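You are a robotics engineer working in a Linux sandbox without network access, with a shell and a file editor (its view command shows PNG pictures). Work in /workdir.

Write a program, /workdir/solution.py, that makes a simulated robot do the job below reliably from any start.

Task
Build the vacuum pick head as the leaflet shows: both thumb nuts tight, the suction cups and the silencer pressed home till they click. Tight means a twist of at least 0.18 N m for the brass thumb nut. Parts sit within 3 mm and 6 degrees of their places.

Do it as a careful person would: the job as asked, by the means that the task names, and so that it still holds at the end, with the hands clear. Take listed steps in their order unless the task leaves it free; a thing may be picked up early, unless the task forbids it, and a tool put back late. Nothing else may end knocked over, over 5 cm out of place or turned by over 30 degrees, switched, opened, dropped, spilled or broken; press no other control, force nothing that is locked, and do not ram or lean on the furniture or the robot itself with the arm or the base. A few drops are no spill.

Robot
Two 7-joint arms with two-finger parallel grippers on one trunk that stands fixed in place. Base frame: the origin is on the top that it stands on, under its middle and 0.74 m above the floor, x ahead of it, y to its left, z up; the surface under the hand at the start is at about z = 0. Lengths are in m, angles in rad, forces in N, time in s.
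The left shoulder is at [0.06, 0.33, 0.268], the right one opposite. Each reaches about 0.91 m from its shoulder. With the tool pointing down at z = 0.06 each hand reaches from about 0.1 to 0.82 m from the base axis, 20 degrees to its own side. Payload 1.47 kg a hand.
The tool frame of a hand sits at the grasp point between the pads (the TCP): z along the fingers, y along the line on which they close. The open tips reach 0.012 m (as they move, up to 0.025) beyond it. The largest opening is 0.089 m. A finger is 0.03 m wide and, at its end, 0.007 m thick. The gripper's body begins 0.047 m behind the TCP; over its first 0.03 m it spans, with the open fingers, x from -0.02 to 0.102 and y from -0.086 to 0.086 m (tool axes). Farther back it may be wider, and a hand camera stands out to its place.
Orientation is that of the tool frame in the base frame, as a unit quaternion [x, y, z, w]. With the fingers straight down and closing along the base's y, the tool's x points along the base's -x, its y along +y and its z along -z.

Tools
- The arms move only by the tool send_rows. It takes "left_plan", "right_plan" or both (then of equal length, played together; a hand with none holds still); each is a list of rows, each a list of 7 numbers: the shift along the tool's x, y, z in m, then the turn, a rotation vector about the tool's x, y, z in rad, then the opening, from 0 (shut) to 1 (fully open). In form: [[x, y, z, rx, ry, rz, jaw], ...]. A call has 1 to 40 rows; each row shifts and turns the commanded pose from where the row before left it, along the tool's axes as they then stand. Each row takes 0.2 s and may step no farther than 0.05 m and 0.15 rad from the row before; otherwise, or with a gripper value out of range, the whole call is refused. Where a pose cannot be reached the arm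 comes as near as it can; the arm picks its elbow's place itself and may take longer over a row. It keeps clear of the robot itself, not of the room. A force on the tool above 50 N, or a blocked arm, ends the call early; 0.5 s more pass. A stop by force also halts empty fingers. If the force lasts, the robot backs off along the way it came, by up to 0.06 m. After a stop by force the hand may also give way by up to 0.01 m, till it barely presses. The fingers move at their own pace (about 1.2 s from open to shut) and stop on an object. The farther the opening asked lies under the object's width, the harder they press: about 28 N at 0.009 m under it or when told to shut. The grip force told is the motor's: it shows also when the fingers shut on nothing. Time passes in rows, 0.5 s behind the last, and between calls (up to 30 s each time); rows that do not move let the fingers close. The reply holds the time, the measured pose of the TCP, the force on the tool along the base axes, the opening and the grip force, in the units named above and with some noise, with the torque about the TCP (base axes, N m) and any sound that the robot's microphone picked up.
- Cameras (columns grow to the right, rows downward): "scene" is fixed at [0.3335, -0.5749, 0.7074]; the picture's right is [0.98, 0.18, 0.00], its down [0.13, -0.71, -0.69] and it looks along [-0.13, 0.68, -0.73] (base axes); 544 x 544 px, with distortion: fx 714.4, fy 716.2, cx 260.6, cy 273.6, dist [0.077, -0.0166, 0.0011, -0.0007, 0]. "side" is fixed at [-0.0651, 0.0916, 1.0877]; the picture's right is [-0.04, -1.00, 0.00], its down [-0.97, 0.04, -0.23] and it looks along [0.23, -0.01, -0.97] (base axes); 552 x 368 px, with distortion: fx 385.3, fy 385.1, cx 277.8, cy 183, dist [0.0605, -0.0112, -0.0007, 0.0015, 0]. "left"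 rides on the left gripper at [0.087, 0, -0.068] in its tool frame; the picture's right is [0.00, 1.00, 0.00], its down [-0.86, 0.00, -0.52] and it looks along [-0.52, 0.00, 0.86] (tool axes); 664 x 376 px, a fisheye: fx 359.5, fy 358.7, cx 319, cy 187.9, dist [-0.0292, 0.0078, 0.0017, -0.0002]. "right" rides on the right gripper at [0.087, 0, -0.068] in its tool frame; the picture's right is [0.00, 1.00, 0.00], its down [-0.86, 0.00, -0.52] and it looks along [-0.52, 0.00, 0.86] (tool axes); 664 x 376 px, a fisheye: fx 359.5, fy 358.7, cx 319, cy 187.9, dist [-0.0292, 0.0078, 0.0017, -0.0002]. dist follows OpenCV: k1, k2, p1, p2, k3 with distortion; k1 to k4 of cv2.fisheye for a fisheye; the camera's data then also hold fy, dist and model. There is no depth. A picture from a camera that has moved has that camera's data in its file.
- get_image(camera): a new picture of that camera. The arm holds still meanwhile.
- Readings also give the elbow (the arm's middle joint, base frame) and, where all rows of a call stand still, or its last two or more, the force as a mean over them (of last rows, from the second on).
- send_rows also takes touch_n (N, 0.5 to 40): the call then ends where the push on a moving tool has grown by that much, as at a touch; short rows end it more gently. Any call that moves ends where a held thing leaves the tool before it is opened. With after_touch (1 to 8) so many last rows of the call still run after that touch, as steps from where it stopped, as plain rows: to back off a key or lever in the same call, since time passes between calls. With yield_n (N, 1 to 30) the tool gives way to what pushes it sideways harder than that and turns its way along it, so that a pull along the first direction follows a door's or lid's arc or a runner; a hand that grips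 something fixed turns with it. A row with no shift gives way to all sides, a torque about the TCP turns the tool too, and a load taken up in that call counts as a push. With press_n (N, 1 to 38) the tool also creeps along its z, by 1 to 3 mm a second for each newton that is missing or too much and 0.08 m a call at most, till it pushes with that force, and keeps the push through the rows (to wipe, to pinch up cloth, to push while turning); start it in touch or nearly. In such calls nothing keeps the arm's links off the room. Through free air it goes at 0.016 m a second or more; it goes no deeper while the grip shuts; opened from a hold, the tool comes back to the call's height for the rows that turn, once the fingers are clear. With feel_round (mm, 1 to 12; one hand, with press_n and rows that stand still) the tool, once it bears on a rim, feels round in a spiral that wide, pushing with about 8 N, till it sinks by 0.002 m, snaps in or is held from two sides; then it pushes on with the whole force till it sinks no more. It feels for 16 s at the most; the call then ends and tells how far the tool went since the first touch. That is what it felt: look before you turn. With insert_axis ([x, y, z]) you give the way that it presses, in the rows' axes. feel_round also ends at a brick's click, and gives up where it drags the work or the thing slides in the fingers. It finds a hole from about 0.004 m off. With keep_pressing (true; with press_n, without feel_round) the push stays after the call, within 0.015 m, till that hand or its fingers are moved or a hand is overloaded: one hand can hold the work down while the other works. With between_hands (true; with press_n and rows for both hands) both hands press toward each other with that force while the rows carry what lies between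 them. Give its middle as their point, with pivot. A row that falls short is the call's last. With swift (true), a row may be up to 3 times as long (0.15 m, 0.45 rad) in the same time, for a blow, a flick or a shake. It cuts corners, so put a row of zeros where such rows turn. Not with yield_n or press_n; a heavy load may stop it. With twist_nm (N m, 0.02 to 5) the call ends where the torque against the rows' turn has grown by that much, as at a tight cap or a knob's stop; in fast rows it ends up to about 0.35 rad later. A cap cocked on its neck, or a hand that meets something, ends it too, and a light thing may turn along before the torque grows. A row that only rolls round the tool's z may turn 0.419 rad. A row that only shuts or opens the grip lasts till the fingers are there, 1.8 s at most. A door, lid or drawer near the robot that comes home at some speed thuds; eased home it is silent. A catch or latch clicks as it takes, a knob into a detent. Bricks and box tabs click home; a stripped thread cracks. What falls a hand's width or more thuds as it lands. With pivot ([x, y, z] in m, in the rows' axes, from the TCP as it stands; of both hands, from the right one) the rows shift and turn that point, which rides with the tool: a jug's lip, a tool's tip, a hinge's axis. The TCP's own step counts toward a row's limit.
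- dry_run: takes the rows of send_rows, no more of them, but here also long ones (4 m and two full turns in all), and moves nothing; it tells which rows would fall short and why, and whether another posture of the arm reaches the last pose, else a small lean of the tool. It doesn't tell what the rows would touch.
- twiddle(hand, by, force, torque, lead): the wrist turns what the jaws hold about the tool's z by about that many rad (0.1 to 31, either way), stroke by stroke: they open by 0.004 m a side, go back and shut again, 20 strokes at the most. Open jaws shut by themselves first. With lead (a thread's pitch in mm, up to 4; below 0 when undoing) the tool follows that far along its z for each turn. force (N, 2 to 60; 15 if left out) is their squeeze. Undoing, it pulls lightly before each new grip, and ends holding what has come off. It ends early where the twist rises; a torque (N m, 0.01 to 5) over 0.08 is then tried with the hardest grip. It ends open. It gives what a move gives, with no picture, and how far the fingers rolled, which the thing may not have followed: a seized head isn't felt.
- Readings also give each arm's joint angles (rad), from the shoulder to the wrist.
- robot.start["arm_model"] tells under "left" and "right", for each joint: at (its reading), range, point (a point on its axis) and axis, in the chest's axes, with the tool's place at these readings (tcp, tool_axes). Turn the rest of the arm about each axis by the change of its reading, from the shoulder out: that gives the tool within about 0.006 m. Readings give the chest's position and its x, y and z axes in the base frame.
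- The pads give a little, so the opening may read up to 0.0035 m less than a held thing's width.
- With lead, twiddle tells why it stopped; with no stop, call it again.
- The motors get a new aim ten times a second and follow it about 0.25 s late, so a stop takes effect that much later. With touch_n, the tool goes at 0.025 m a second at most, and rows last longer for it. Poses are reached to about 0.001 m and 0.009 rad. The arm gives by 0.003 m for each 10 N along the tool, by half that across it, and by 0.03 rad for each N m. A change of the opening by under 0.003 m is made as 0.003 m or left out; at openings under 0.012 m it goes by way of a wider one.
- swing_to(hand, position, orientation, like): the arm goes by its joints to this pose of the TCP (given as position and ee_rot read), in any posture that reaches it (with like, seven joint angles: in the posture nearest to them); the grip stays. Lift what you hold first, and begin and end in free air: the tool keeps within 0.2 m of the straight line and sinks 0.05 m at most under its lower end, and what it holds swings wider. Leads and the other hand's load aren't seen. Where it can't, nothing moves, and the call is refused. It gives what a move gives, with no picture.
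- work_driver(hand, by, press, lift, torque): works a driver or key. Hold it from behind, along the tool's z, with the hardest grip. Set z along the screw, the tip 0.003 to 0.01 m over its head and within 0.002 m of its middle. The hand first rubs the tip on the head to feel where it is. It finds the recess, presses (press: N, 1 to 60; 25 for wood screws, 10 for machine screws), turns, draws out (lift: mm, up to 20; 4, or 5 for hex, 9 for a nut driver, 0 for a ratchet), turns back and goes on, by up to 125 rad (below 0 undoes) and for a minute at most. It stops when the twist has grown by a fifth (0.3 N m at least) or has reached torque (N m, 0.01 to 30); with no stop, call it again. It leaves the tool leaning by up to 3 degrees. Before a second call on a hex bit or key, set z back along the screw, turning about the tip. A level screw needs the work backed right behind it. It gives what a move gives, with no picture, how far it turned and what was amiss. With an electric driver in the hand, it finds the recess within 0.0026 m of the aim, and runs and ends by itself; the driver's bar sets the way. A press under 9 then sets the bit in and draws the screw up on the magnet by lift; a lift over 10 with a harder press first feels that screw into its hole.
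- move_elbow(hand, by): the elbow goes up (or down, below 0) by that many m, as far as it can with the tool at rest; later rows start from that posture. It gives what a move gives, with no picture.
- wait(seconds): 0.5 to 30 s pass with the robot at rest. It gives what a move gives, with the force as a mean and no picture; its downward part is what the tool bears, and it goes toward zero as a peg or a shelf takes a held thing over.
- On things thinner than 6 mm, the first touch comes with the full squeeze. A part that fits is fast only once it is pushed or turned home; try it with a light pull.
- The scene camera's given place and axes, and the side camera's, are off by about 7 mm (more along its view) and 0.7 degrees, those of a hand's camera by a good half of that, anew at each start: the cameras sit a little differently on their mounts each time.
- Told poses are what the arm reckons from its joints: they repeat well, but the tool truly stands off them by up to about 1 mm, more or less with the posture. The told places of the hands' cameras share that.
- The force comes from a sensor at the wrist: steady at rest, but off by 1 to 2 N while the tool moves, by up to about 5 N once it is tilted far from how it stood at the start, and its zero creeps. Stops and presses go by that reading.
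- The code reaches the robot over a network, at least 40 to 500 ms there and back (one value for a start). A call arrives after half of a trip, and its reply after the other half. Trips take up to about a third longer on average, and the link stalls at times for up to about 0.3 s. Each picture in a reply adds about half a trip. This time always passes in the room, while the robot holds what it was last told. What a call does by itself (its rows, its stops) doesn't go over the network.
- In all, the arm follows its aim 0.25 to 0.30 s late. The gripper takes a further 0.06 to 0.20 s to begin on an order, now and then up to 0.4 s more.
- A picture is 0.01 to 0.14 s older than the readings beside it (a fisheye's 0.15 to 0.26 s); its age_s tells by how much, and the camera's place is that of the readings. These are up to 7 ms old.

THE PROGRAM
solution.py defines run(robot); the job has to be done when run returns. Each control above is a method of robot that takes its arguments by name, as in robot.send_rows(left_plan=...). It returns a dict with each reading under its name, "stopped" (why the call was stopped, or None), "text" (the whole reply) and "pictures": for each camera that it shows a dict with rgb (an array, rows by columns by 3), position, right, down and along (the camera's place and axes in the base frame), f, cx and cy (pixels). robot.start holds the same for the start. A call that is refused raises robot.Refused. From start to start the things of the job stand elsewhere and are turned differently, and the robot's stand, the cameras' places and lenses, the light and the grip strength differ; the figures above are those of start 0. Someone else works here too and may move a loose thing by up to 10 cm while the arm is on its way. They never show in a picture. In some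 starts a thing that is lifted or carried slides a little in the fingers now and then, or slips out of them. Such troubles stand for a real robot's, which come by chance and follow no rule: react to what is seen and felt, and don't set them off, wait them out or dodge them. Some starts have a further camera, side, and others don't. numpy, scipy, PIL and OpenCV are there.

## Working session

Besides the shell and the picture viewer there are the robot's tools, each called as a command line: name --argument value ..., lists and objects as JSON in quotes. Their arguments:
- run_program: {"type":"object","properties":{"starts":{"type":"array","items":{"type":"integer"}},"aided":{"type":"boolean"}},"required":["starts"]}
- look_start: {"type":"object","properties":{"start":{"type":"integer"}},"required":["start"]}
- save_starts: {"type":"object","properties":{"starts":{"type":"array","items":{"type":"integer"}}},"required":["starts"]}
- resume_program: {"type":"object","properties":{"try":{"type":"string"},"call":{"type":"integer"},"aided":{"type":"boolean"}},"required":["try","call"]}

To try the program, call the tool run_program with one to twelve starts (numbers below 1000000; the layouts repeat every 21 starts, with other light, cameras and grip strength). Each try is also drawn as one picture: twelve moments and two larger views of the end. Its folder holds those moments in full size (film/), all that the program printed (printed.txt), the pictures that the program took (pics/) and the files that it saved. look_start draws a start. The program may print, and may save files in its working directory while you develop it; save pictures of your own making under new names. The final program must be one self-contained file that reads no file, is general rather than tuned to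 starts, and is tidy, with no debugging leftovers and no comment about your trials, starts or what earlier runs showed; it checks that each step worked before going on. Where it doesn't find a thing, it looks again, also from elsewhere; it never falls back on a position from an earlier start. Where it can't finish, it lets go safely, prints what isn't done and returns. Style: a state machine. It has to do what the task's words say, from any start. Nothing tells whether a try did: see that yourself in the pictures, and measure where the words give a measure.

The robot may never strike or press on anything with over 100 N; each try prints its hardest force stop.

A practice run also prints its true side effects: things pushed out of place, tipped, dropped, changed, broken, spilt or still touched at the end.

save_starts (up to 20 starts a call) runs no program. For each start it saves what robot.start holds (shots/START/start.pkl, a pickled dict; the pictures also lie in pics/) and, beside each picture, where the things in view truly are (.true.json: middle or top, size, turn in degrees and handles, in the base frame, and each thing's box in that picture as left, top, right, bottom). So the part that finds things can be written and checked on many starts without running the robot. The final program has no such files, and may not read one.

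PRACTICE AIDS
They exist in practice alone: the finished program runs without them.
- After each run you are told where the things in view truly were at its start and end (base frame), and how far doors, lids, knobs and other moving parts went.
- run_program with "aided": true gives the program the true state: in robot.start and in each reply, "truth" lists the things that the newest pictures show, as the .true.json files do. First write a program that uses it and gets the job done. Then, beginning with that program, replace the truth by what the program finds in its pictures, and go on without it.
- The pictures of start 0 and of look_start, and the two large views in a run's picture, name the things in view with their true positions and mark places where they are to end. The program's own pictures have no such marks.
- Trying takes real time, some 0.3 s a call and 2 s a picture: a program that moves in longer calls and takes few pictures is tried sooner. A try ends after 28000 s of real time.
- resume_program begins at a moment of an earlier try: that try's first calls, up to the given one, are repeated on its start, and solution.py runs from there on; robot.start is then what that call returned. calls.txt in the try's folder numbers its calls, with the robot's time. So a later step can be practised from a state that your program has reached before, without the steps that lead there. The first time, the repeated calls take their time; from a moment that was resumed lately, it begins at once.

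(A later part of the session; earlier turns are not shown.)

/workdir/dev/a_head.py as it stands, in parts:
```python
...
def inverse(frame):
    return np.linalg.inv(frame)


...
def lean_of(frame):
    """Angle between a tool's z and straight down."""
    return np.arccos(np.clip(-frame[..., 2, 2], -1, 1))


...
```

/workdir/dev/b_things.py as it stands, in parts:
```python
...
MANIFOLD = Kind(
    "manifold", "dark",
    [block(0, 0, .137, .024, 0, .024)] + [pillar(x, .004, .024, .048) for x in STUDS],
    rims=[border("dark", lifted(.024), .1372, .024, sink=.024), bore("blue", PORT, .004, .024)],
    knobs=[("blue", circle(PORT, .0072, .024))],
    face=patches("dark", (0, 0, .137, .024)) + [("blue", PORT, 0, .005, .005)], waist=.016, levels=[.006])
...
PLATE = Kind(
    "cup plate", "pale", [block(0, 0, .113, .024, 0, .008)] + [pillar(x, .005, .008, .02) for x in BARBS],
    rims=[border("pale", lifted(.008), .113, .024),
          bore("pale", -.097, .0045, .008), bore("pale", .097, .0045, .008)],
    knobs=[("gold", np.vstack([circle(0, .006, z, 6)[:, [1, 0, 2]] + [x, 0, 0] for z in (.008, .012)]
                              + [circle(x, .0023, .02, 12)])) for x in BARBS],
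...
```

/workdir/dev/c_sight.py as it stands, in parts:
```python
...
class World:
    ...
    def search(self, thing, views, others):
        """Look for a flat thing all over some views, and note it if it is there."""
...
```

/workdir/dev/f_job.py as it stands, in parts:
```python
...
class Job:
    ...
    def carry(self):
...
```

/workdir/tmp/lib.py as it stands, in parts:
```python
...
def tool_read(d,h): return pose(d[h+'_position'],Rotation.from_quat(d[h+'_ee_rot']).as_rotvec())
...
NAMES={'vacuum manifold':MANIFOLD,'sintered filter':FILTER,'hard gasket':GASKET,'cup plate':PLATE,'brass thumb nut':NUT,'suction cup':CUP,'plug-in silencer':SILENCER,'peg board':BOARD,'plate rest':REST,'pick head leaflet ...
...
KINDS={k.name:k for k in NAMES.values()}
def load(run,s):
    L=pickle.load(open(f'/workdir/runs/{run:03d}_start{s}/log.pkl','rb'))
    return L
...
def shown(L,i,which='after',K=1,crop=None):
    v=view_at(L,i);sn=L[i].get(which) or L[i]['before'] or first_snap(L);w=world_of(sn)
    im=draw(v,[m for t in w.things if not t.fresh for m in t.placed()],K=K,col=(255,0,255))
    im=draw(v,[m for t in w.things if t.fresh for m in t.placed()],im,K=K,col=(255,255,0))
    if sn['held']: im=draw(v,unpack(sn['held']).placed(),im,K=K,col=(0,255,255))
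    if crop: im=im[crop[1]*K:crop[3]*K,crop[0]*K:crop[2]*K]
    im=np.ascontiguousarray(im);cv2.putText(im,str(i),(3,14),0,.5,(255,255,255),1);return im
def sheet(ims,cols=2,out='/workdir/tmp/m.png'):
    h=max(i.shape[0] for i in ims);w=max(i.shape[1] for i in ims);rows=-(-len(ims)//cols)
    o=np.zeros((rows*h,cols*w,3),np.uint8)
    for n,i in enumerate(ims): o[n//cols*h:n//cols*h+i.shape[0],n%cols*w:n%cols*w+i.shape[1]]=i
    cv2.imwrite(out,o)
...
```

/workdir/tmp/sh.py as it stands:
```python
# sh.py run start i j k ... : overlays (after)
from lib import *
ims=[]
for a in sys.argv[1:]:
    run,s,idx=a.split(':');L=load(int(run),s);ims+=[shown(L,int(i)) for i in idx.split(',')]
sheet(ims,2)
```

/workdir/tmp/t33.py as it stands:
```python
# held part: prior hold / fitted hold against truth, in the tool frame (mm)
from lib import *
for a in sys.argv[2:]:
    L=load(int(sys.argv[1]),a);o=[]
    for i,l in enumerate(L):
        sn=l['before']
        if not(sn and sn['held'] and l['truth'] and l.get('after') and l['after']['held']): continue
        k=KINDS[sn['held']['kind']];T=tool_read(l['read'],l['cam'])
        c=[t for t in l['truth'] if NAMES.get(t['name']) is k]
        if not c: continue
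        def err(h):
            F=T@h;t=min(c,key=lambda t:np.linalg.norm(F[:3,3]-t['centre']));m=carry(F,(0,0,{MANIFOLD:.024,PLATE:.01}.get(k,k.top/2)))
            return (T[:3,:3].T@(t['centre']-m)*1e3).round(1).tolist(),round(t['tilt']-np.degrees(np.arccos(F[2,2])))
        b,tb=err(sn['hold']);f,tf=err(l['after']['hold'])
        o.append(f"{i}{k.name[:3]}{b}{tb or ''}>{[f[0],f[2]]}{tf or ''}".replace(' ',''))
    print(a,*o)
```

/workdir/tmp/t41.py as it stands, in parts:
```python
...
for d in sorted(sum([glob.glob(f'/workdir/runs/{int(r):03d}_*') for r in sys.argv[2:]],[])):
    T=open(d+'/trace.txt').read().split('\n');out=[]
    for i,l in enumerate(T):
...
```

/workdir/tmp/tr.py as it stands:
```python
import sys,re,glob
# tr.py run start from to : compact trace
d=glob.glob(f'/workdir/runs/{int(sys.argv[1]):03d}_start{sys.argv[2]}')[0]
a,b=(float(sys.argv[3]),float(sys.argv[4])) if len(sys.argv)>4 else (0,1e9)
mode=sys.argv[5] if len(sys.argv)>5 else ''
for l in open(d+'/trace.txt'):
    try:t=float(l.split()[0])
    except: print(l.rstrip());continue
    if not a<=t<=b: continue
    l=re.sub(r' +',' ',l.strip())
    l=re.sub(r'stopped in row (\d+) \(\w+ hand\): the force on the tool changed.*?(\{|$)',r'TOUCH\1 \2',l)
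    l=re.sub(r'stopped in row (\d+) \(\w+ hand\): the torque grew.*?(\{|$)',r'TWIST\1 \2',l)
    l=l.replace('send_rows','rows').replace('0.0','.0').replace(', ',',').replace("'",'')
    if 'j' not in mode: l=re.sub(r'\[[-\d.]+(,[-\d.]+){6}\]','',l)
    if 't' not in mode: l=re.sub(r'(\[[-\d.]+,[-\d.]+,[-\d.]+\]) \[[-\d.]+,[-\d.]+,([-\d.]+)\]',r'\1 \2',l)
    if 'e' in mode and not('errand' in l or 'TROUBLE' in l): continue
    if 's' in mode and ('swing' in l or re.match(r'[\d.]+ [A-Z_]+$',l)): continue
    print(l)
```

View /workdir/tmp/m.png

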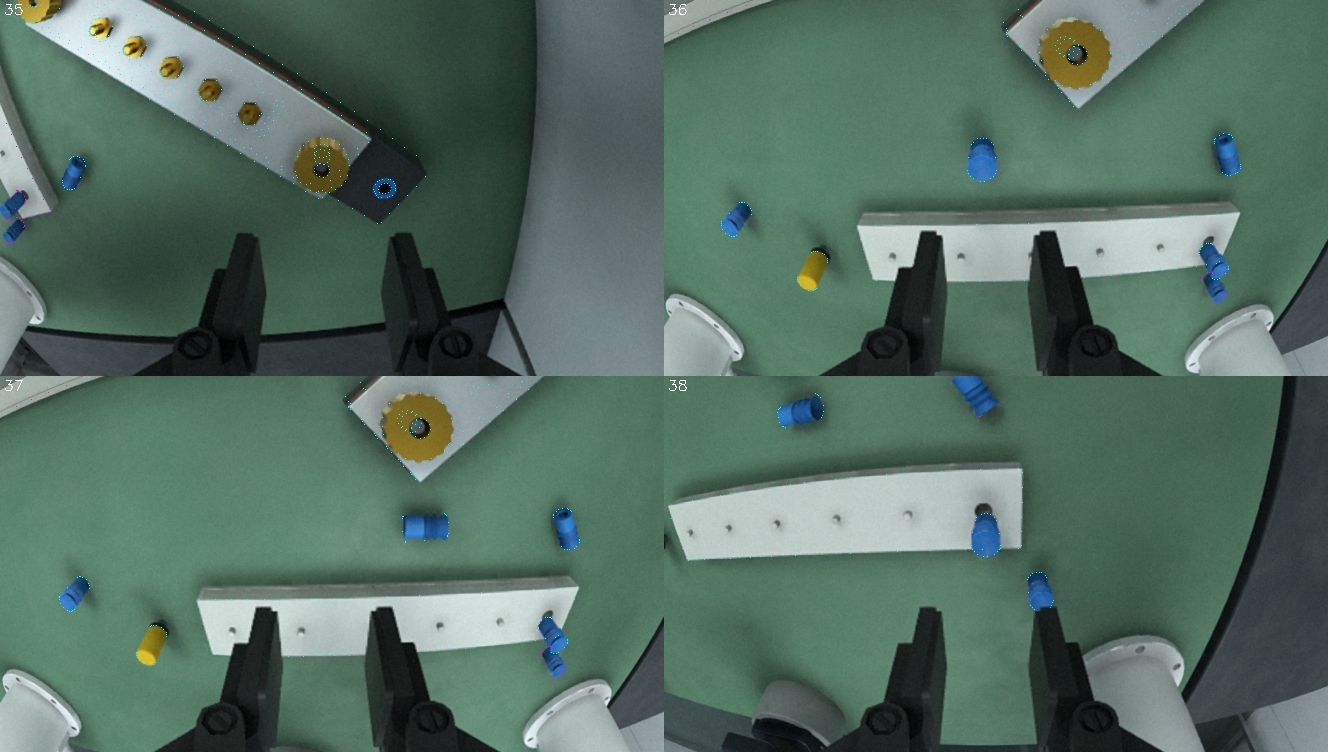

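```bash
cd /workdir/tmp && python tr.py 12 4 435 480 sj | cut -c1-150; python tr.py 12 4 435 640 s | grep -c twist;  python tr.py 12 5 0 900 e | grep -B2 -A2 TROUBLE | cut -c1-150; python tr.py 12 12 0 900 e | grep -B1 -A2 TROUBLE | cut -c1-150
```

```text
436.5 rows l 1 [0.5019 -0.2080 .0699] [0.4,0.2,-0.3] .02 .0376 [0.8,1.0,0.2,1.0,-0.2,1.2,1.4]
438.1 rows l 4 [0.5036 -0.2084 .0699] [0.5,0.2,-0.1] .02 .0376 [0.9,1.0,-0.1,1.0,0.1,1.2,2.7]
439.6 rows l 1 [0.5035 -0.2087 .0703] [0.1,0.1,0.2] .02 .028 [0.9,1.0,-0.1,1.0,0.1,1.2,2.7]
441.1 rows l 4 {twist_nm: 0.12} [0.5017 -0.2080 .0697] [-3.9,2.7,1.9] .05 .028 [0.8,1.0,0.2,1.0,-0.1,1.2,1.4]
442.8 rows l 1 [0.5017 -0.2080 .0697] [0.6,-0.1,-0.1] .02 .0368 [0.8,1.0,0.2,1.0,-0.1,1.2,1.4]
444.4 rows l 4 [0.5037 -0.2084 .0697] [0.5,0.1,-0.3] .02 .0368 [0.9,1.0,-0.1,1.0,0.1,1.2,2.7]
445.7 rows l 1 [0.5035 -0.2083 .0699] [-1.0,0.1,0.3] .03 .028 [0.9,1.0,-0.1,1.0,0.1,1.2,2.7]
447.2 rows l 4 {twist_nm: 0.12} [0.5018 -0.2082 .0693] [-5.3,4.2,2.0] .03 .028 [0.8,1.0,0.1,1.0,-0.1,1.2,1.4]
448.9 rows l 1 [0.5018 -0.2081 .0692] [0.5,0.2,.0] .02 .0372 [0.8,1.0,0.1,1.0,-0.1,1.2,1.4]
450.4 rows l 4 [0.5038 -0.2089 .0695] [0.2,0.2,.0] .02 .0372 [0.9,1.0,-0.1,1.0,0.1,1.2,2.7]
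451.8 rows l 1 [0.5035 -0.2091 .0694] [-0.4,0.3,0.2] .02 .028 [0.9,1.0,-0.1,1.0,0.1,1.2,2.7]
453.3 rows l 4 {twist_nm: 0.12} [0.5018 -0.2081 .0688] [-3.4,2.1,0.5] .05 .028 [0.8,1.0,0.1,1.0,-0.1,1.2,1.4]
455.0 rows l 1 [0.5018 -0.2081 .0687] [0.2,0.1,-0.2] .02 .0368 [0.8,1.0,0.1,1.0,-0.1,1.2,1.4]
456.5 rows l 4 [0.5034 -0.2095 .0683] [0.2,0.1,-0.4] .01 .0368 [1.0,1.0,-0.1,1.0,0.1,1.2,2.7]
458.1 rows l 1 [0.5035 -0.2092 .0691] [-1.7,0.1,.0] .02 .0272 [1.0,1.0,-0.1,1.0,0.1,1.2,2.7]
459.7 rows l 4 {twist_nm: 0.12} [0.5021 -0.2084 .0685] [-6.0,4.5,2.8] .07 .0272 [0.8,1.0,0.1,1.0,-0.1,1.2,1.4]
461.2 rows l 1 [0.5022 -0.2083 .0685] [0.2,0.2,-0.1] .02 .0376 [0.8,1.0,0.1,1.0,-0.1,1.2,1.4]
462.8 rows l 4 [0.5039 -0.2089 .0691] [0.2,.0,-0.2] .02 .0376 [1.0,1.0,-0.2,1.0,0.1,1.2,2.7]
464.3 rows l 1 [0.5040 -0.2091 .0692] [1.4,0.2,0.2] .02 .028 [1.0,1.0,-0.2,1.0,0.1,1.2,2.7]
465.8 rows l 4 {twist_nm: 0.12} [0.5029 -0.2082 .0686] [-3.4,3.8,1.2] .05 .028 [0.8,1.0,0.1,1.0,-0.1,1.2,1.4]
467.3 rows l 1 [0.5029 -0.2082 .0685] [0.4,0.2,-0.3] .02 .0368 [0.8,1.0,0.1,1.0,-0.1,1.2,1.4]
468.8 rows l 4 [0.5034 -0.2085 .0686] [0.3,0.3,-0.1] .03 .0368 [1.0,1.0,-0.2,1.0,0.2,1.2,2.7]
470.4 rows l 1 [0.5041 -0.2084 .0690] [2.1,0.5,-0.2] .02 .028 [1.0,1.0,-0.2,1.0,0.2,1.2,2.7]
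471.9 rows l 4 {twist_nm: 0.12} [0.5035 -0.2081 .0683] [-1.1,3.2,0.2] .05 .028 [0.8,1.0,0.1,1.0,-0.1,1.2,1.4]
473.4 rows l 1 [0.5034 -0.2080 .0683] [0.6,0.3,-0.3] .03 .0372 [0.8,1.0,0.1,1.0,-0.1,1.2,1.4]
474.9 rows l 4 [0.5032 -0.2092 .0677] [0.4,0.1,-0.1] .02 .0372 [1.0,1.0,-0.2,1.0,0.2,1.2,2.7]
476.4 rows l 1 [0.5041 -0.2090 .0683] [1.4,0.2,0.2] .02 .0276 [1.0,1.0,-0.2,1.0,0.2,1.2,2.7]
478.0 rows l 4 {twist_nm: 0.12} [0.5029 -0.2084 .0678] [-3.5,4.4,1.4] .03 .0276 [0.9,1.0,0.1,1.0,-0.1,1.2,1.4]
479.5 rows l 1 [0.5028 -0.2084 .0677] [0.2,0.1,.0] .02 .0368 [0.9,1.0,0.1,1.0,-0.1,1.2,1.4]
27
150.4 errand right gasket att 0 -> gasket over the studs cost 1.5 open .064 lean 0 [0.2225 -0.1359 .0350] [0.2940 .0830 .0240] cpu 0.5
155.2 errand right gasket att 0 -> gasket over the studs cost 1.3 open .064 lean 0 [0.2230 -0.1367 .0347] [0.2940 .0830 .0240] cpu 0.3
182.9 TROUBLE INSERT the gasket stays 2.5 mm too high
190.7 TROUBLE CARRY the manifold does not show clearly
207.0 errand right cup plate att 0 -> cup plate over the studs cost 1.7 open .064 lean -0 [0.1632 -.0921 .0365] [0.2865 .0760 .0278] cpu 0.5
210.6 errand right cup plate att 0 -> cup plate over the studs cost 1.6 open .064 lean 0 [0.1628 -.0929 .0364] [0.2865 .0760 .0278] cpu 0.4
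--
474.5 errand right suction cup att 0 -> suction cup 2 clicked home cost 2.0 open .031 lean 30 [0.3216 0.4111 .0344] [0.2789 .0972 .0399] cpu 0.5
478.1 errand right suction cup att 0 -> suction cup 2 clicked home cost 1.8 open .031 lean 30 [0.3213 0.4122 .0344] [0.2789 .0972 .0399] cpu 0.4
485.3 TROUBLE GRASP a move was cut short
488.9 errand right suction cup att 0 -> suction cup 2 clicked home cost 1.3 open .031 lean 0 [0.3041 0.3165 .0361] [0.2789 .0972 .0399] cpu 0.4
492.4 errand left suction cup att 0 -> suction cup 2 clicked home cost 3.6 open .031 lean 0 [.0152 0.6568 .0361] [0.2789 .0972 .0399] cpu 1.5
--
535.6 errand left suction cup att 0 -> suction cup 3 clicked home cost 2.9 open .031 lean -30 [.0237 0.4171 .0344] [0.2863 .0751 .0399] cpu 0.3
542.5 errand left suction cup att 0 -> suction cup 3 clicked home cost 2.7 open .031 lean -30 [.0240 0.4167 .0344] [0.2863 .0751 .0399] cpu 0.3
549.4 TROUBLE GRASP a move was cut short
573.5 errand left suction cup att 0 -> suction cup 4 clicked home cost 1.5 open .031 lean 0 [0.1956 0.5839 .0361] [0.2920 .0505 .0402] cpu 0.4
578.5 errand left suction cup att 0 -> suction cup 4 clicked home cost 1.2 open .031 lean 0 [0.1958 0.5838 .0361] [0.2920 .0505 .0402] cpu 0.3
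100.1 errand right filter att 0 -> filter in its pocket cost 1.4 open .038 lean 0 [0.3031 0.2599 .0305] [0.2744 0.1042 .0144] cpu 0.6
104.7 TROUBLE GRASP the fingers met something above the filter
108.4 errand right filter att 0 -> filter in its pocket cost 1.9 open .038 lean 15 [0.3421 0.2256 .0336] [0.2740 0.1043 .0144] cpu 1.0
112.4 errand right filter att 0 -> filter in its pocket cost 1.8 open .038 lean 15 [0.3425 0.2264 .0335] [0.2748 0.1042 .0144] cpu 1.0
```

```bash
cd /workdir/tmp && python tr.py 12 5 478 490 sj | cut -c1-230; python tr.py 12 5 542 556 sj | cut -c1-230; python tr.py 12 5 163 207 s | cut -c1-200;  python tr.py 12 3 492 493 | cut -c1-400
```

```text
478.1 picture 37
478.1 errand right suction cup att 0 -> suction cup 2 clicked home cost 1.8 open .031 lean 30 [0.3213 0.4122 .0344] [0.2789 .0972 .0399] cpu 0.4
480.4 rows r 4 [0.3186 0.4026 .0523] [-0.2,-0.5,-0.7] -.01 .0304 [1.2,1.0,-.0,1.3,0.1,0.4,-0.2]
482.2 rows r 6 {touch_n: 4} [0.3212 0.4123 .0348] [-0.4,-0.3,-0.6] -.02 .0304 [1.2,1.1,-.0,1.2,0.1,0.4,-0.2]
483.7 rows r 1 [0.3212 0.4123 .0346] [-0.3,-0.4,-0.6] -.01 .0145 [1.2,1.1,-.0,1.2,0.1,0.4,-0.2]
485.3 rows r 4 [0.3163 0.3925 0.1146] [-0.1,-0.4,-1.0] .0 .0 [1.2,0.8,-.0,1.3,0.1,0.4,-0.2] stopped in row 4 (right hand): the held thing left the tool; the commanded pose is now the measured one
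485.3 TROUBLE GRASP a move was cut short
487.8 rows r 1 [0.3162 0.3929 0.1146] [-0.1,-0.4,-0.9] .0 .0309 [1.2,0.8,-.0,1.3,0.1,0.4,-0.2]
488.9 picture 38
488.9 errand right suction cup att 0 -> suction cup 2 clicked home cost 1.3 open .031 lean 0 [0.3041 0.3165 .0361] [0.2789 .0972 .0399] cpu 0.4
542.5 picture 43
542.5 errand left suction cup att 0 -> suction cup 3 clicked home cost 2.7 open .031 lean -30 [.0240 0.4167 .0344] [0.2863 .0751 .0399] cpu 0.3
545.5 rows l 4 [.0216 0.4259 .0519] [.0,-0.1,0.4] .01 .0304 [-1.8,-0.5,-0.1,3.1,-0.1,1.1,-.0]
547.1 rows l 5 {touch_n: 4} [.0241 0.4160 .0343] [0.1,-0.2,0.2] .01 .0304 [-1.8,-0.4,-0.1,3.1,-0.1,1.0,-.0]
548.5 rows l 1 [.0240 0.4160 .0343] [0.3,0.2,0.3] -.01 .0145 [-1.8,-0.4,-0.1,3.1,-0.1,1.0,-.0]
549.4 rows l 4 [.0239 0.4163 .0385] [0.1,-0.1,0.6] .0 .0145 [-1.8,-0.4,-0.1,3.1,-0.1,1.0,-.0]
549.4 TROUBLE GRASP a move was cut short
166.0 picture 18
169.3 rows r 6 [0.2943 .0820 .0724] [0.4,-0.3,-0.7] .0 .0481 
172.8 rows r 15 {touch_n: 3} [0.2941 .0828 .0492] [0.3,-0.3,-0.7] -.01 .0481  TOUCH14 
182.0 rows r 5 {press_n: 8,feel_round: 4} [0.2904 .0747 .0470] [8.3,-1.9,8.8] .09 .0481  {the right tool went since the first touch: [-.0038,-.0085,-.0007]}
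182.9 rows r 1 [0.2887 .0750 .0471] [6.8,-0.7,4.0] .02 .0481 
182.9 TROUBLE INSERT the gasket stays 2.5 mm too high
185.4 rows r 4 [0.2877 .0820 0.1256] [0.3,.0,-1.0] .0 .0481 
189.6 POSTURE OFF [ 1.2 -0. 0. 2.3 -0. 0.8 -0.6]
190.7 picture 19
190.7 TROUBLE CARRY the manifold does not show clearly
193.7 POSTURE OFF [ 1.2 -0. 0. 2.3 -0. 0.8 -0.6]
194.7 picture 20
196.9 rows r 6 [0.2869 .0763 .0760] [0.3,-0.1,-0.6] .0 .0481 
198.5 rows r 15 {touch_n: 3} [0.2863 .0762 .0701] [.0,-0.2,-0.8] -.02 .0481  TOUCH5 
203.1 rows r 5 {press_n: 8,feel_round: 4} [0.2861 .0764 .0464] [-0.3,-0.8,0.8] .01 .0481  stopped in row 5 (right hand): it sank and bears again,or is held from two sides; the commanded pose is now t 
203.1 off gasket over the studs [0.5,-0.6,1.3]
204.5 rows r 1 [0.2861 .0764 .0464] [0.3,.0,-0.3] .0 .064 
205.9 rows r 4 [0.2856 .0758 0.1315] [0.4,.0,-0.4] .01 .064 
207.0 picture 21
207.0 errand right cup plate att 0 -> cup plate over the studs cost 1.7 open .064 lean -0 [0.1632 -.0921 .0365] [0.2865 .0760 .0278] cpu 0.5
492.4 picture 30
492.4 CHOOSE
492.4 errand left suction cup att 0 -> suction cup 2 clicked home cost 1.3 open .031 lean -15 [.0190 -0.1469 .0331] [0.3302 -0.2238 .0400] cpu 0.2
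492.4 GRASP
492.4 dry_run left hand would fall short: row 5 (row 5: the arm would meet the robots body; short by .009 m and .0 rad; no clear posture reaches the last pose from here; it does with the tool turned by [-.07,-0.244,-.07] rad about the base axes)
492.4 TROUBLE GRASP the arm cannot go all the way down
492.4 RECOVER
```

```bash
cd /workdir/tmp && (python t33.py 11 0 8 10 11; python t33.py 12 2 4 5 8 12 13 16) | python -c "
import sys,re
for l in sys.stdin:
    w=l.split();o=[]
    for x in w[1:]:
        v=[abs(float(a)) for a in re.findall(r'-?\d+\.\d',x)]
        if max(v)>1.3 or re.search(r'\]-?([2-9]|\d\d)',x): o.append(x)
    print(w[0],len(w)-1,*o)"; python - <<'EOF'
from lib import *
L=load(12,3)
sheet([shown(L,i,K=4,crop=(260,210,370,335)) for i in (36,39,40)],3)
EOF
```

```text
0 6 13man[2.9,0.0,10.8]20>[2.9,10.8]20 22cup[1.5,-0.2,-2.9]1>[1.6,-1.7]1 24cup[0.1,1.2,3.0]>[-0.1,-1.1]-1
8 5 13man[3.4,0.5,11.0]20>[3.4,11.0]20 20gas[0.2,0.3,2.2]>[-0.6,0.2]-1 23cup[1.8,0.3,-0.2]>[1.3,-0.7]-1
10 17 38suc[1.0,0.6,0.6]1>[1.5,0.0]1 41suc[0.9,0.4,-0.3]>[1.6,-0.0] 47suc[0.2,0.5,-0.8]>[1.4,-1.4]-1
11 18 9man[1.8,-0.2,15.5]24>[1.8,15.5]24
2 14 9man[2.0,-0.0,1.9]15>[2.0,1.9]15 10man[-0.7,0.8,1.4]2>[-0.0,1.0]-1 19fil[20.6,0.1,12.2]46>[20.6,12.2]46
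4 10 9man[3.4,-0.1,1.0]15>[3.4,1.0]15 10man[0.2,-0.0,0.6]4>[0.2,0.6]4 19fil[1.0,0.1,2.5]>[1.0,2.5] 28thu[-0.0,1.4,-0.1]>[-0.0,-0.1] 31thu[2.4,-1.4,-0.1]>[2.4,-0.1] 34thu[2.6,-0.2,0.8]>[2.6,0.8]
5 17 19gas[-0.2,-0.2,2.4]1>[-0.2,-0.4] 29thu[1.4,0.2,-0.2]>[1.4,-0.2]
8 2 9man[1.5,-0.5,2.2]17>[1.5,2.2]17
12 14 9man[-0.3,0.5,-1.1]>[0.2,-1.6] 17gas[-0.0,-0.1,-1.1]>[0.5,-1.4] 20cup[0.0,-0.2,4.5]>[1.0,-1.4] 29suc[-0.0,0.7,-2.6]>[1.1,-1.1] 41suc[0.5,0.4,0.4]-3>[2.0,-0.7]-2 44suc[-0.0,0.5,1.4]2>[-0.0,1.4]2
13 14 12fil[1.3,0.2,3.6]7>[1.3,3.6]7 18cup[1.2,1.5,-1.3]>[0.8,-0.8] 44suc[1.7,0.0,-0.0]1>[1.7,-0.0]1
16 2 35man[0.4,0.3,4.8]2>[0.4,4.8]2 36man[0.7,0.3,4.2]2>[0.3,2.7]1
```

View /workdir/tmp/m.png

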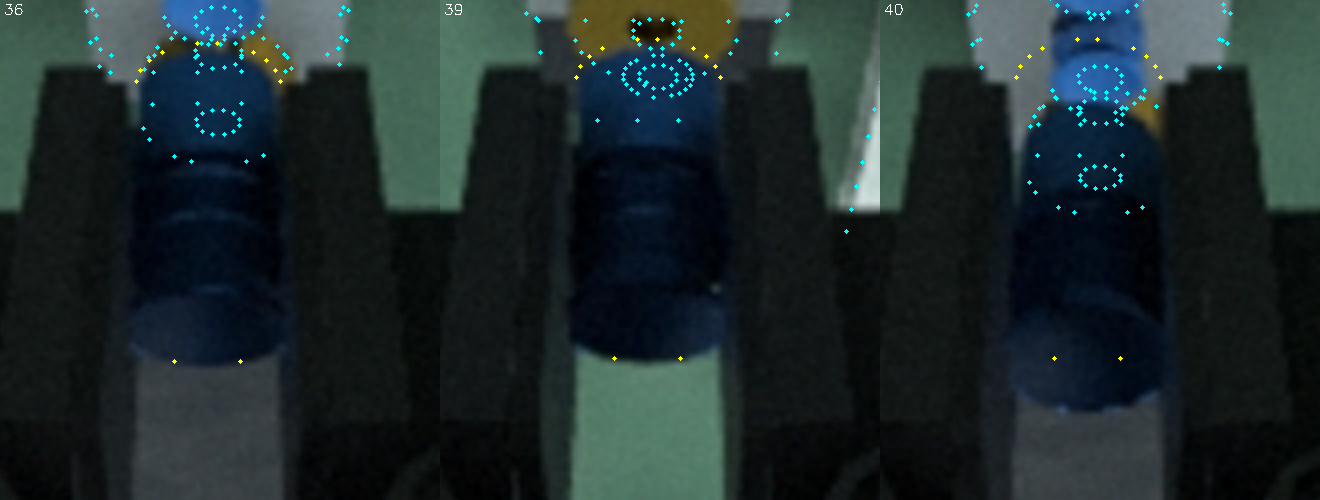

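```bash
cd /workdir/tmp && cat > t42.py <<'EOF'
# pick error (estimate vs truth before the grasp, tool frame) and slide (truth in hand vs truth before)
from lib import *
def mid(k,F): return carry(F,(0,0,{MANIFOLD:.024,PLATE:.01}.get(k,k.top/2)))
for a in sys.argv[1:]:
    run,s=a.split(':');L=load(int(run),s);o=[];n=0
    for i,l in enumerate(L):
        sn=l['before']
        if not(sn and sn['held'] and l['truth']) or L[i-1]['before'] is None or L[i-1]['before']['held'] or not L[i-1].get('after'): continue
        k=KINDS[sn['held']['kind']];T=tool_read(l['read'],l['cam']);h=sn['hold'];F0=sn['held']['frame']
        c=[t for t in l['truth'] if NAMES.get(t['name']) is k];c0=[t for t in L[i-1]['truth'] if NAMES.get(t['name']) is k]
        if not c or not c0: continue
        t=min(c,key=lambda t:np.linalg.norm(mid(k,T@h)-t['centre']));t0=min(c0,key=lambda t:np.linalg.norm(F0[:3,3]-t['centre']))
        R0=(F0@inverse(h))[:3,:3];e0=R0.T@(t0['centre']-mid(k,F0))*1e3;e1=T[:3,:3].T@(t['centre']-mid(k,T@h))*1e3;n+=1
        dt=t['tilt']-np.degrees(np.arccos((T@h)[2,2]))
        if max(np.abs(e0).max(),np.abs(e1[[0,2]]).max())>1.7 or abs(dt)>2.5: o.append(f"{i}{k.name[:3]}L{np.degrees(lean_of(T)):.0f} pick{e0.round(1).tolist()} hand{e1.round(1).tolist()}t{dt:.0f}".replace(', ',','))
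    print(a,n,' | '.join(o))
EOF
python t42.py 11:0 11:8 11:10 11:11 12:2 12:3 12:4 12:5 12:8 12:12 12:13; python tr.py 12 2 150 230 s | cut -c1-150
```

```text
11:0 6 13manL0 pick[0.4,0.0,-0.1] hand[2.9,0.0,10.8]t20 | 22cupL0 pick[1.1,0.4,-2.8] hand[1.5,-0.2,-2.9]t1 | 24cupL0 pick[1.1,1.2,-0.6] hand[0.1,1.2,3.0]t-0
11:8 5 13manL0 pick[-0.8,0.8,-0.1] hand[3.4,0.5,11.0]t20 | 20gasL0 pick[0.7,0.1,-0.5] hand[0.2,0.3,2.2]t-0 | 23cupL0 pick[1.2,0.0,-0.6] hand[1.8,0.3,-0.2]t-0
11:10 13 32thuL0 pick[1.9,1.4,0.0] hand[1.3,0.5,-0.3]t-0 | 44sucL0 pick[1.8,0.7,0.5] hand[0.8,0.4,-0.5]t-0
11:11 14 9manL15 pick[-1.1,0.1,-0.1] hand[1.8,-0.2,15.5]t24
12:2 13 9manL15 pick[-0.7,-0.3,-0.5] hand[2.0,-0.0,1.9]t15 | 19filL30 pick[0.1,0.4,-0.6] hand[20.6,0.1,12.2]t46 | 25cupL15 pick[1.0,-0.0,-1.9] hand[0.7,-0.2,-0.9]t-0
12:3 10 9manL30 pick[-1.1,0.1,-1.0] hand[1.5,-0.2,3.5]t21 | 16gasL15 pick[-0.7,0.6,-0.3] hand[0.0,0.3,2.9]t-0
12:4 9 9manL0 pick[0.1,0.3,-0.3] hand[3.4,-0.1,1.0]t15 | 19filL0 pick[0.9,0.0,-0.6] hand[1.0,0.1,2.5]t-0 | 25cupL15 pick[1.2,-2.0,-0.6] hand[0.4,0.3,-0.0]t1 | 31thuL15 pick[2.6,-1.3,-0.7] hand[2.4,-1.4,-0.1]t-0 | 34thuL0 pick[1.7,-1.7,0.0] hand[2.6,-0.2,0.8]t-0
12:5 15 
12:8 2 9manL30 pick[-0.8,0.1,-0.7] hand[1.5,-0.5,2.2]t17
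12:12 14 20cupL0 pick[-0.3,0.8,-0.5] hand[0.0,-0.2,4.5]t-0 | 29sucL0 pick[-0.3,0.1,0.5] hand[-0.0,0.7,-2.6]t-0 | 41sucL0 pick[0.1,-0.1,0.5] hand[0.5,0.4,0.4]t-3
12:13 14 12filL15 pick[-0.0,0.5,-0.7] hand[1.3,0.2,3.6]t7 | 44sucL15 pick[0.6,0.5,0.3] hand[1.7,0.0,-0.0]t1
150.8 rows r 1 [0.4202 -0.1796 .0281] [0.2,.0,0.1] .01 .0637 
152.5 rows r 4 [0.4201 -0.1798 0.1139] [-0.1,0.3,0.4] .0 .0637 
153.9 picture 14
153.9 errand right filter att 0 -> filter in its pocket cost 3.1 open .038 lean -15 [0.1503 -0.1992 .0337] [0.4259 -0.1567 .0138] cpu 1.4
161.1 rows r 1 [0.1587 -0.1931 0.1170] [-0.4,-0.1,0.2] .01 .0376 
162.5 picture 15
162.5 errand right filter att 0 -> filter in its pocket cost 2.7 open .038 lean -15 [0.1502 -0.1992 .0335] [0.4259 -0.1567 .0138] cpu 0.5
165.8 rows r 4 [0.1550 -0.1959 .0536] [.0,.0,0.4] .0 .0376 
167.7 rows r 5 {touch_n: 4} [0.1499 -0.1991 .0338] [-0.2,0.1,-0.3] .01 .0376 
169.4 rows r 1 [0.1499 -0.1991 .0338] [-0.2,0.3,-0.3] .02 .0 
169.4 TROUBLE GRASP the fingers shut on .0000 m instead of the filter
172.4 rows r 1 [0.1499 -0.1991 .0338] [-0.2,0.3,-0.1] .02 .038 
174.1 rows r 4 [0.1581 -0.1933 0.1173] [-0.3,0.2,0.1] .01 .038 
175.5 picture 16
180.4 rows r 1 [0.1281 -0.2150 0.1998] [-0.6,-0.5,0.3] .0 .0884 
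181.8 picture 17
181.8 errand right filter att 0 -> filter in its pocket cost 3.1 open .038 lean -30 [0.1716 -0.2928 .0348] [0.4259 -0.1567 .0138] cpu 0.4
186.8 rows r 1 [0.1882 -0.2824 0.1144] [0.4,0.5,.0] .03 .038 
188.2 picture 18
188.2 errand right filter att 0 -> filter in its pocket cost 2.8 open .038 lean -30 [0.1710 -0.2929 .0349] [0.4259 -0.1567 .0138] cpu 0.4
191.3 rows r 4 [0.1802 -0.2884 .0528] [0.4,0.3,0.5] .02 .038 
193.4 rows r 6 {touch_n: 4} [0.1709 -0.2925 .0350] [-0.2,0.7,0.1] .06 .038 
194.8 rows r 1 [0.1708 -0.2925 .0350] [0.1,0.5,0.2] .04 .0215 
196.6 rows r 4 [0.1884 -0.2827 0.1159] [1.1,0.2,-1.5] .0 .0215 
200.2 picture 19
203.9 rows r 7 [0.4336 -0.1277 .0626] [-0.4,-0.6,2.1] -.09 .0215 
206.0 rows r 7 {touch_n: 3} [0.4337 -0.1270 .0550] [0.1,-0.1,0.5] -.02 .0215  TOUCH7 
213.6 rows r 5 {press_n: 8,feel_round: 4} [0.4324 -0.1273 .0534] [0.4,0.3,1.6] -.02 .0215  stopped in row 5 (right hand): it sank and bears again,or i
213.6 off filter in its pocket [-2.6,-1.3,-3.5]
215.1 rows r 1 [0.4323 -0.1273 .0532] [0.1,-0.2,0.4] -.02 .0383 
216.8 rows r 4 [0.4376 -0.1088 0.1333] [-0.2,-0.2,0.9] .0 .0383 
218.1 picture 20
218.1 errand left gasket att 0 -> gasket over the studs cost 4.1 open .064 lean -15 [.0675 0.5270 .0379] [0.4258 -0.1550 .0237] cpu 0.6
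```

```bash
cd /workdir && grep -B1 "POSTURE OFF" runs/01[12]_*/trace.txt | grep -v "^--" | grep -v "held thing" | sed -e 's/.*start//' -e 's/trace.txt//' -e 's/  */ /g' -e 's/\] \[[^]]*\] \[[^]]*\] /] /' | cut -c1-150 | head -30; cd tmp; python sh.py 12:5:18,19,20 12:4:30,33 12:13:12
```

```text
10/- 190.0 swing_to l 0 [0.1315 0.7869 0.3614] 0.0376 [-1.2, -0.0, -0.2, 1.7, -0.0, 1.5, 0.0] 
10/: 190.0 POSTURE OFF [-1.4 -0. 0. 1.7 -0. 1.5 0. ]
11/- 101.5 swing_to r 0 [0.3858 -0.0006 0.1798] 0.089 [0.4, 0.0, 0.4, 2.2, -0.0, 1.0, -2.1] 
11/: 101.5 POSTURE OFF [ 0.8 0. 0. 2.1 -0. 1. -2.1]
2/- 707.3 swing_to r 0 [0.0704 0.1073 0.1211] 0.0307 [1.3, 0.0, 0.3, 2.3, -0.0, 0.8, 0.3] 
2/: 707.3 POSTURE OFF [ 1.5 0. 0. 2.3 -0. 0.8 0.2]
5/- 189.6 swing_to r 0 [0.2196 0.0626 0.1292] 0.0481 [1.0, -0.0, 0.2, 2.3, -0.0, 0.8, -0.6] 
5/: 189.6 POSTURE OFF [ 1.2 -0. 0. 2.3 -0. 0.8 -0.6]
5/- 193.7 swing_to r 0 [0.2198 0.0641 0.1325] 0.0481 [1.0, 0.0, 0.2, 2.3, -0.0, 0.8, -0.6] 
5/: 193.7 POSTURE OFF [ 1.2 -0. 0. 2.3 -0. 0.8 -0.6]
8/: 133.7 POSTURE OFF [ 0.6 -0.4 0. 2.7 -0. 0.8 1.3]
8/- 292.7 swing_to l 0 [0.3041 0.1367 0.1139] 0.0311 [0.7, -0.0, -0.2, 2.4, 0.4, 1.2, -2.6] 
8/: 292.7 POSTURE OFF [ 0.4 -0. 0. 2.4 0.4 1.2 -2.6]
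```

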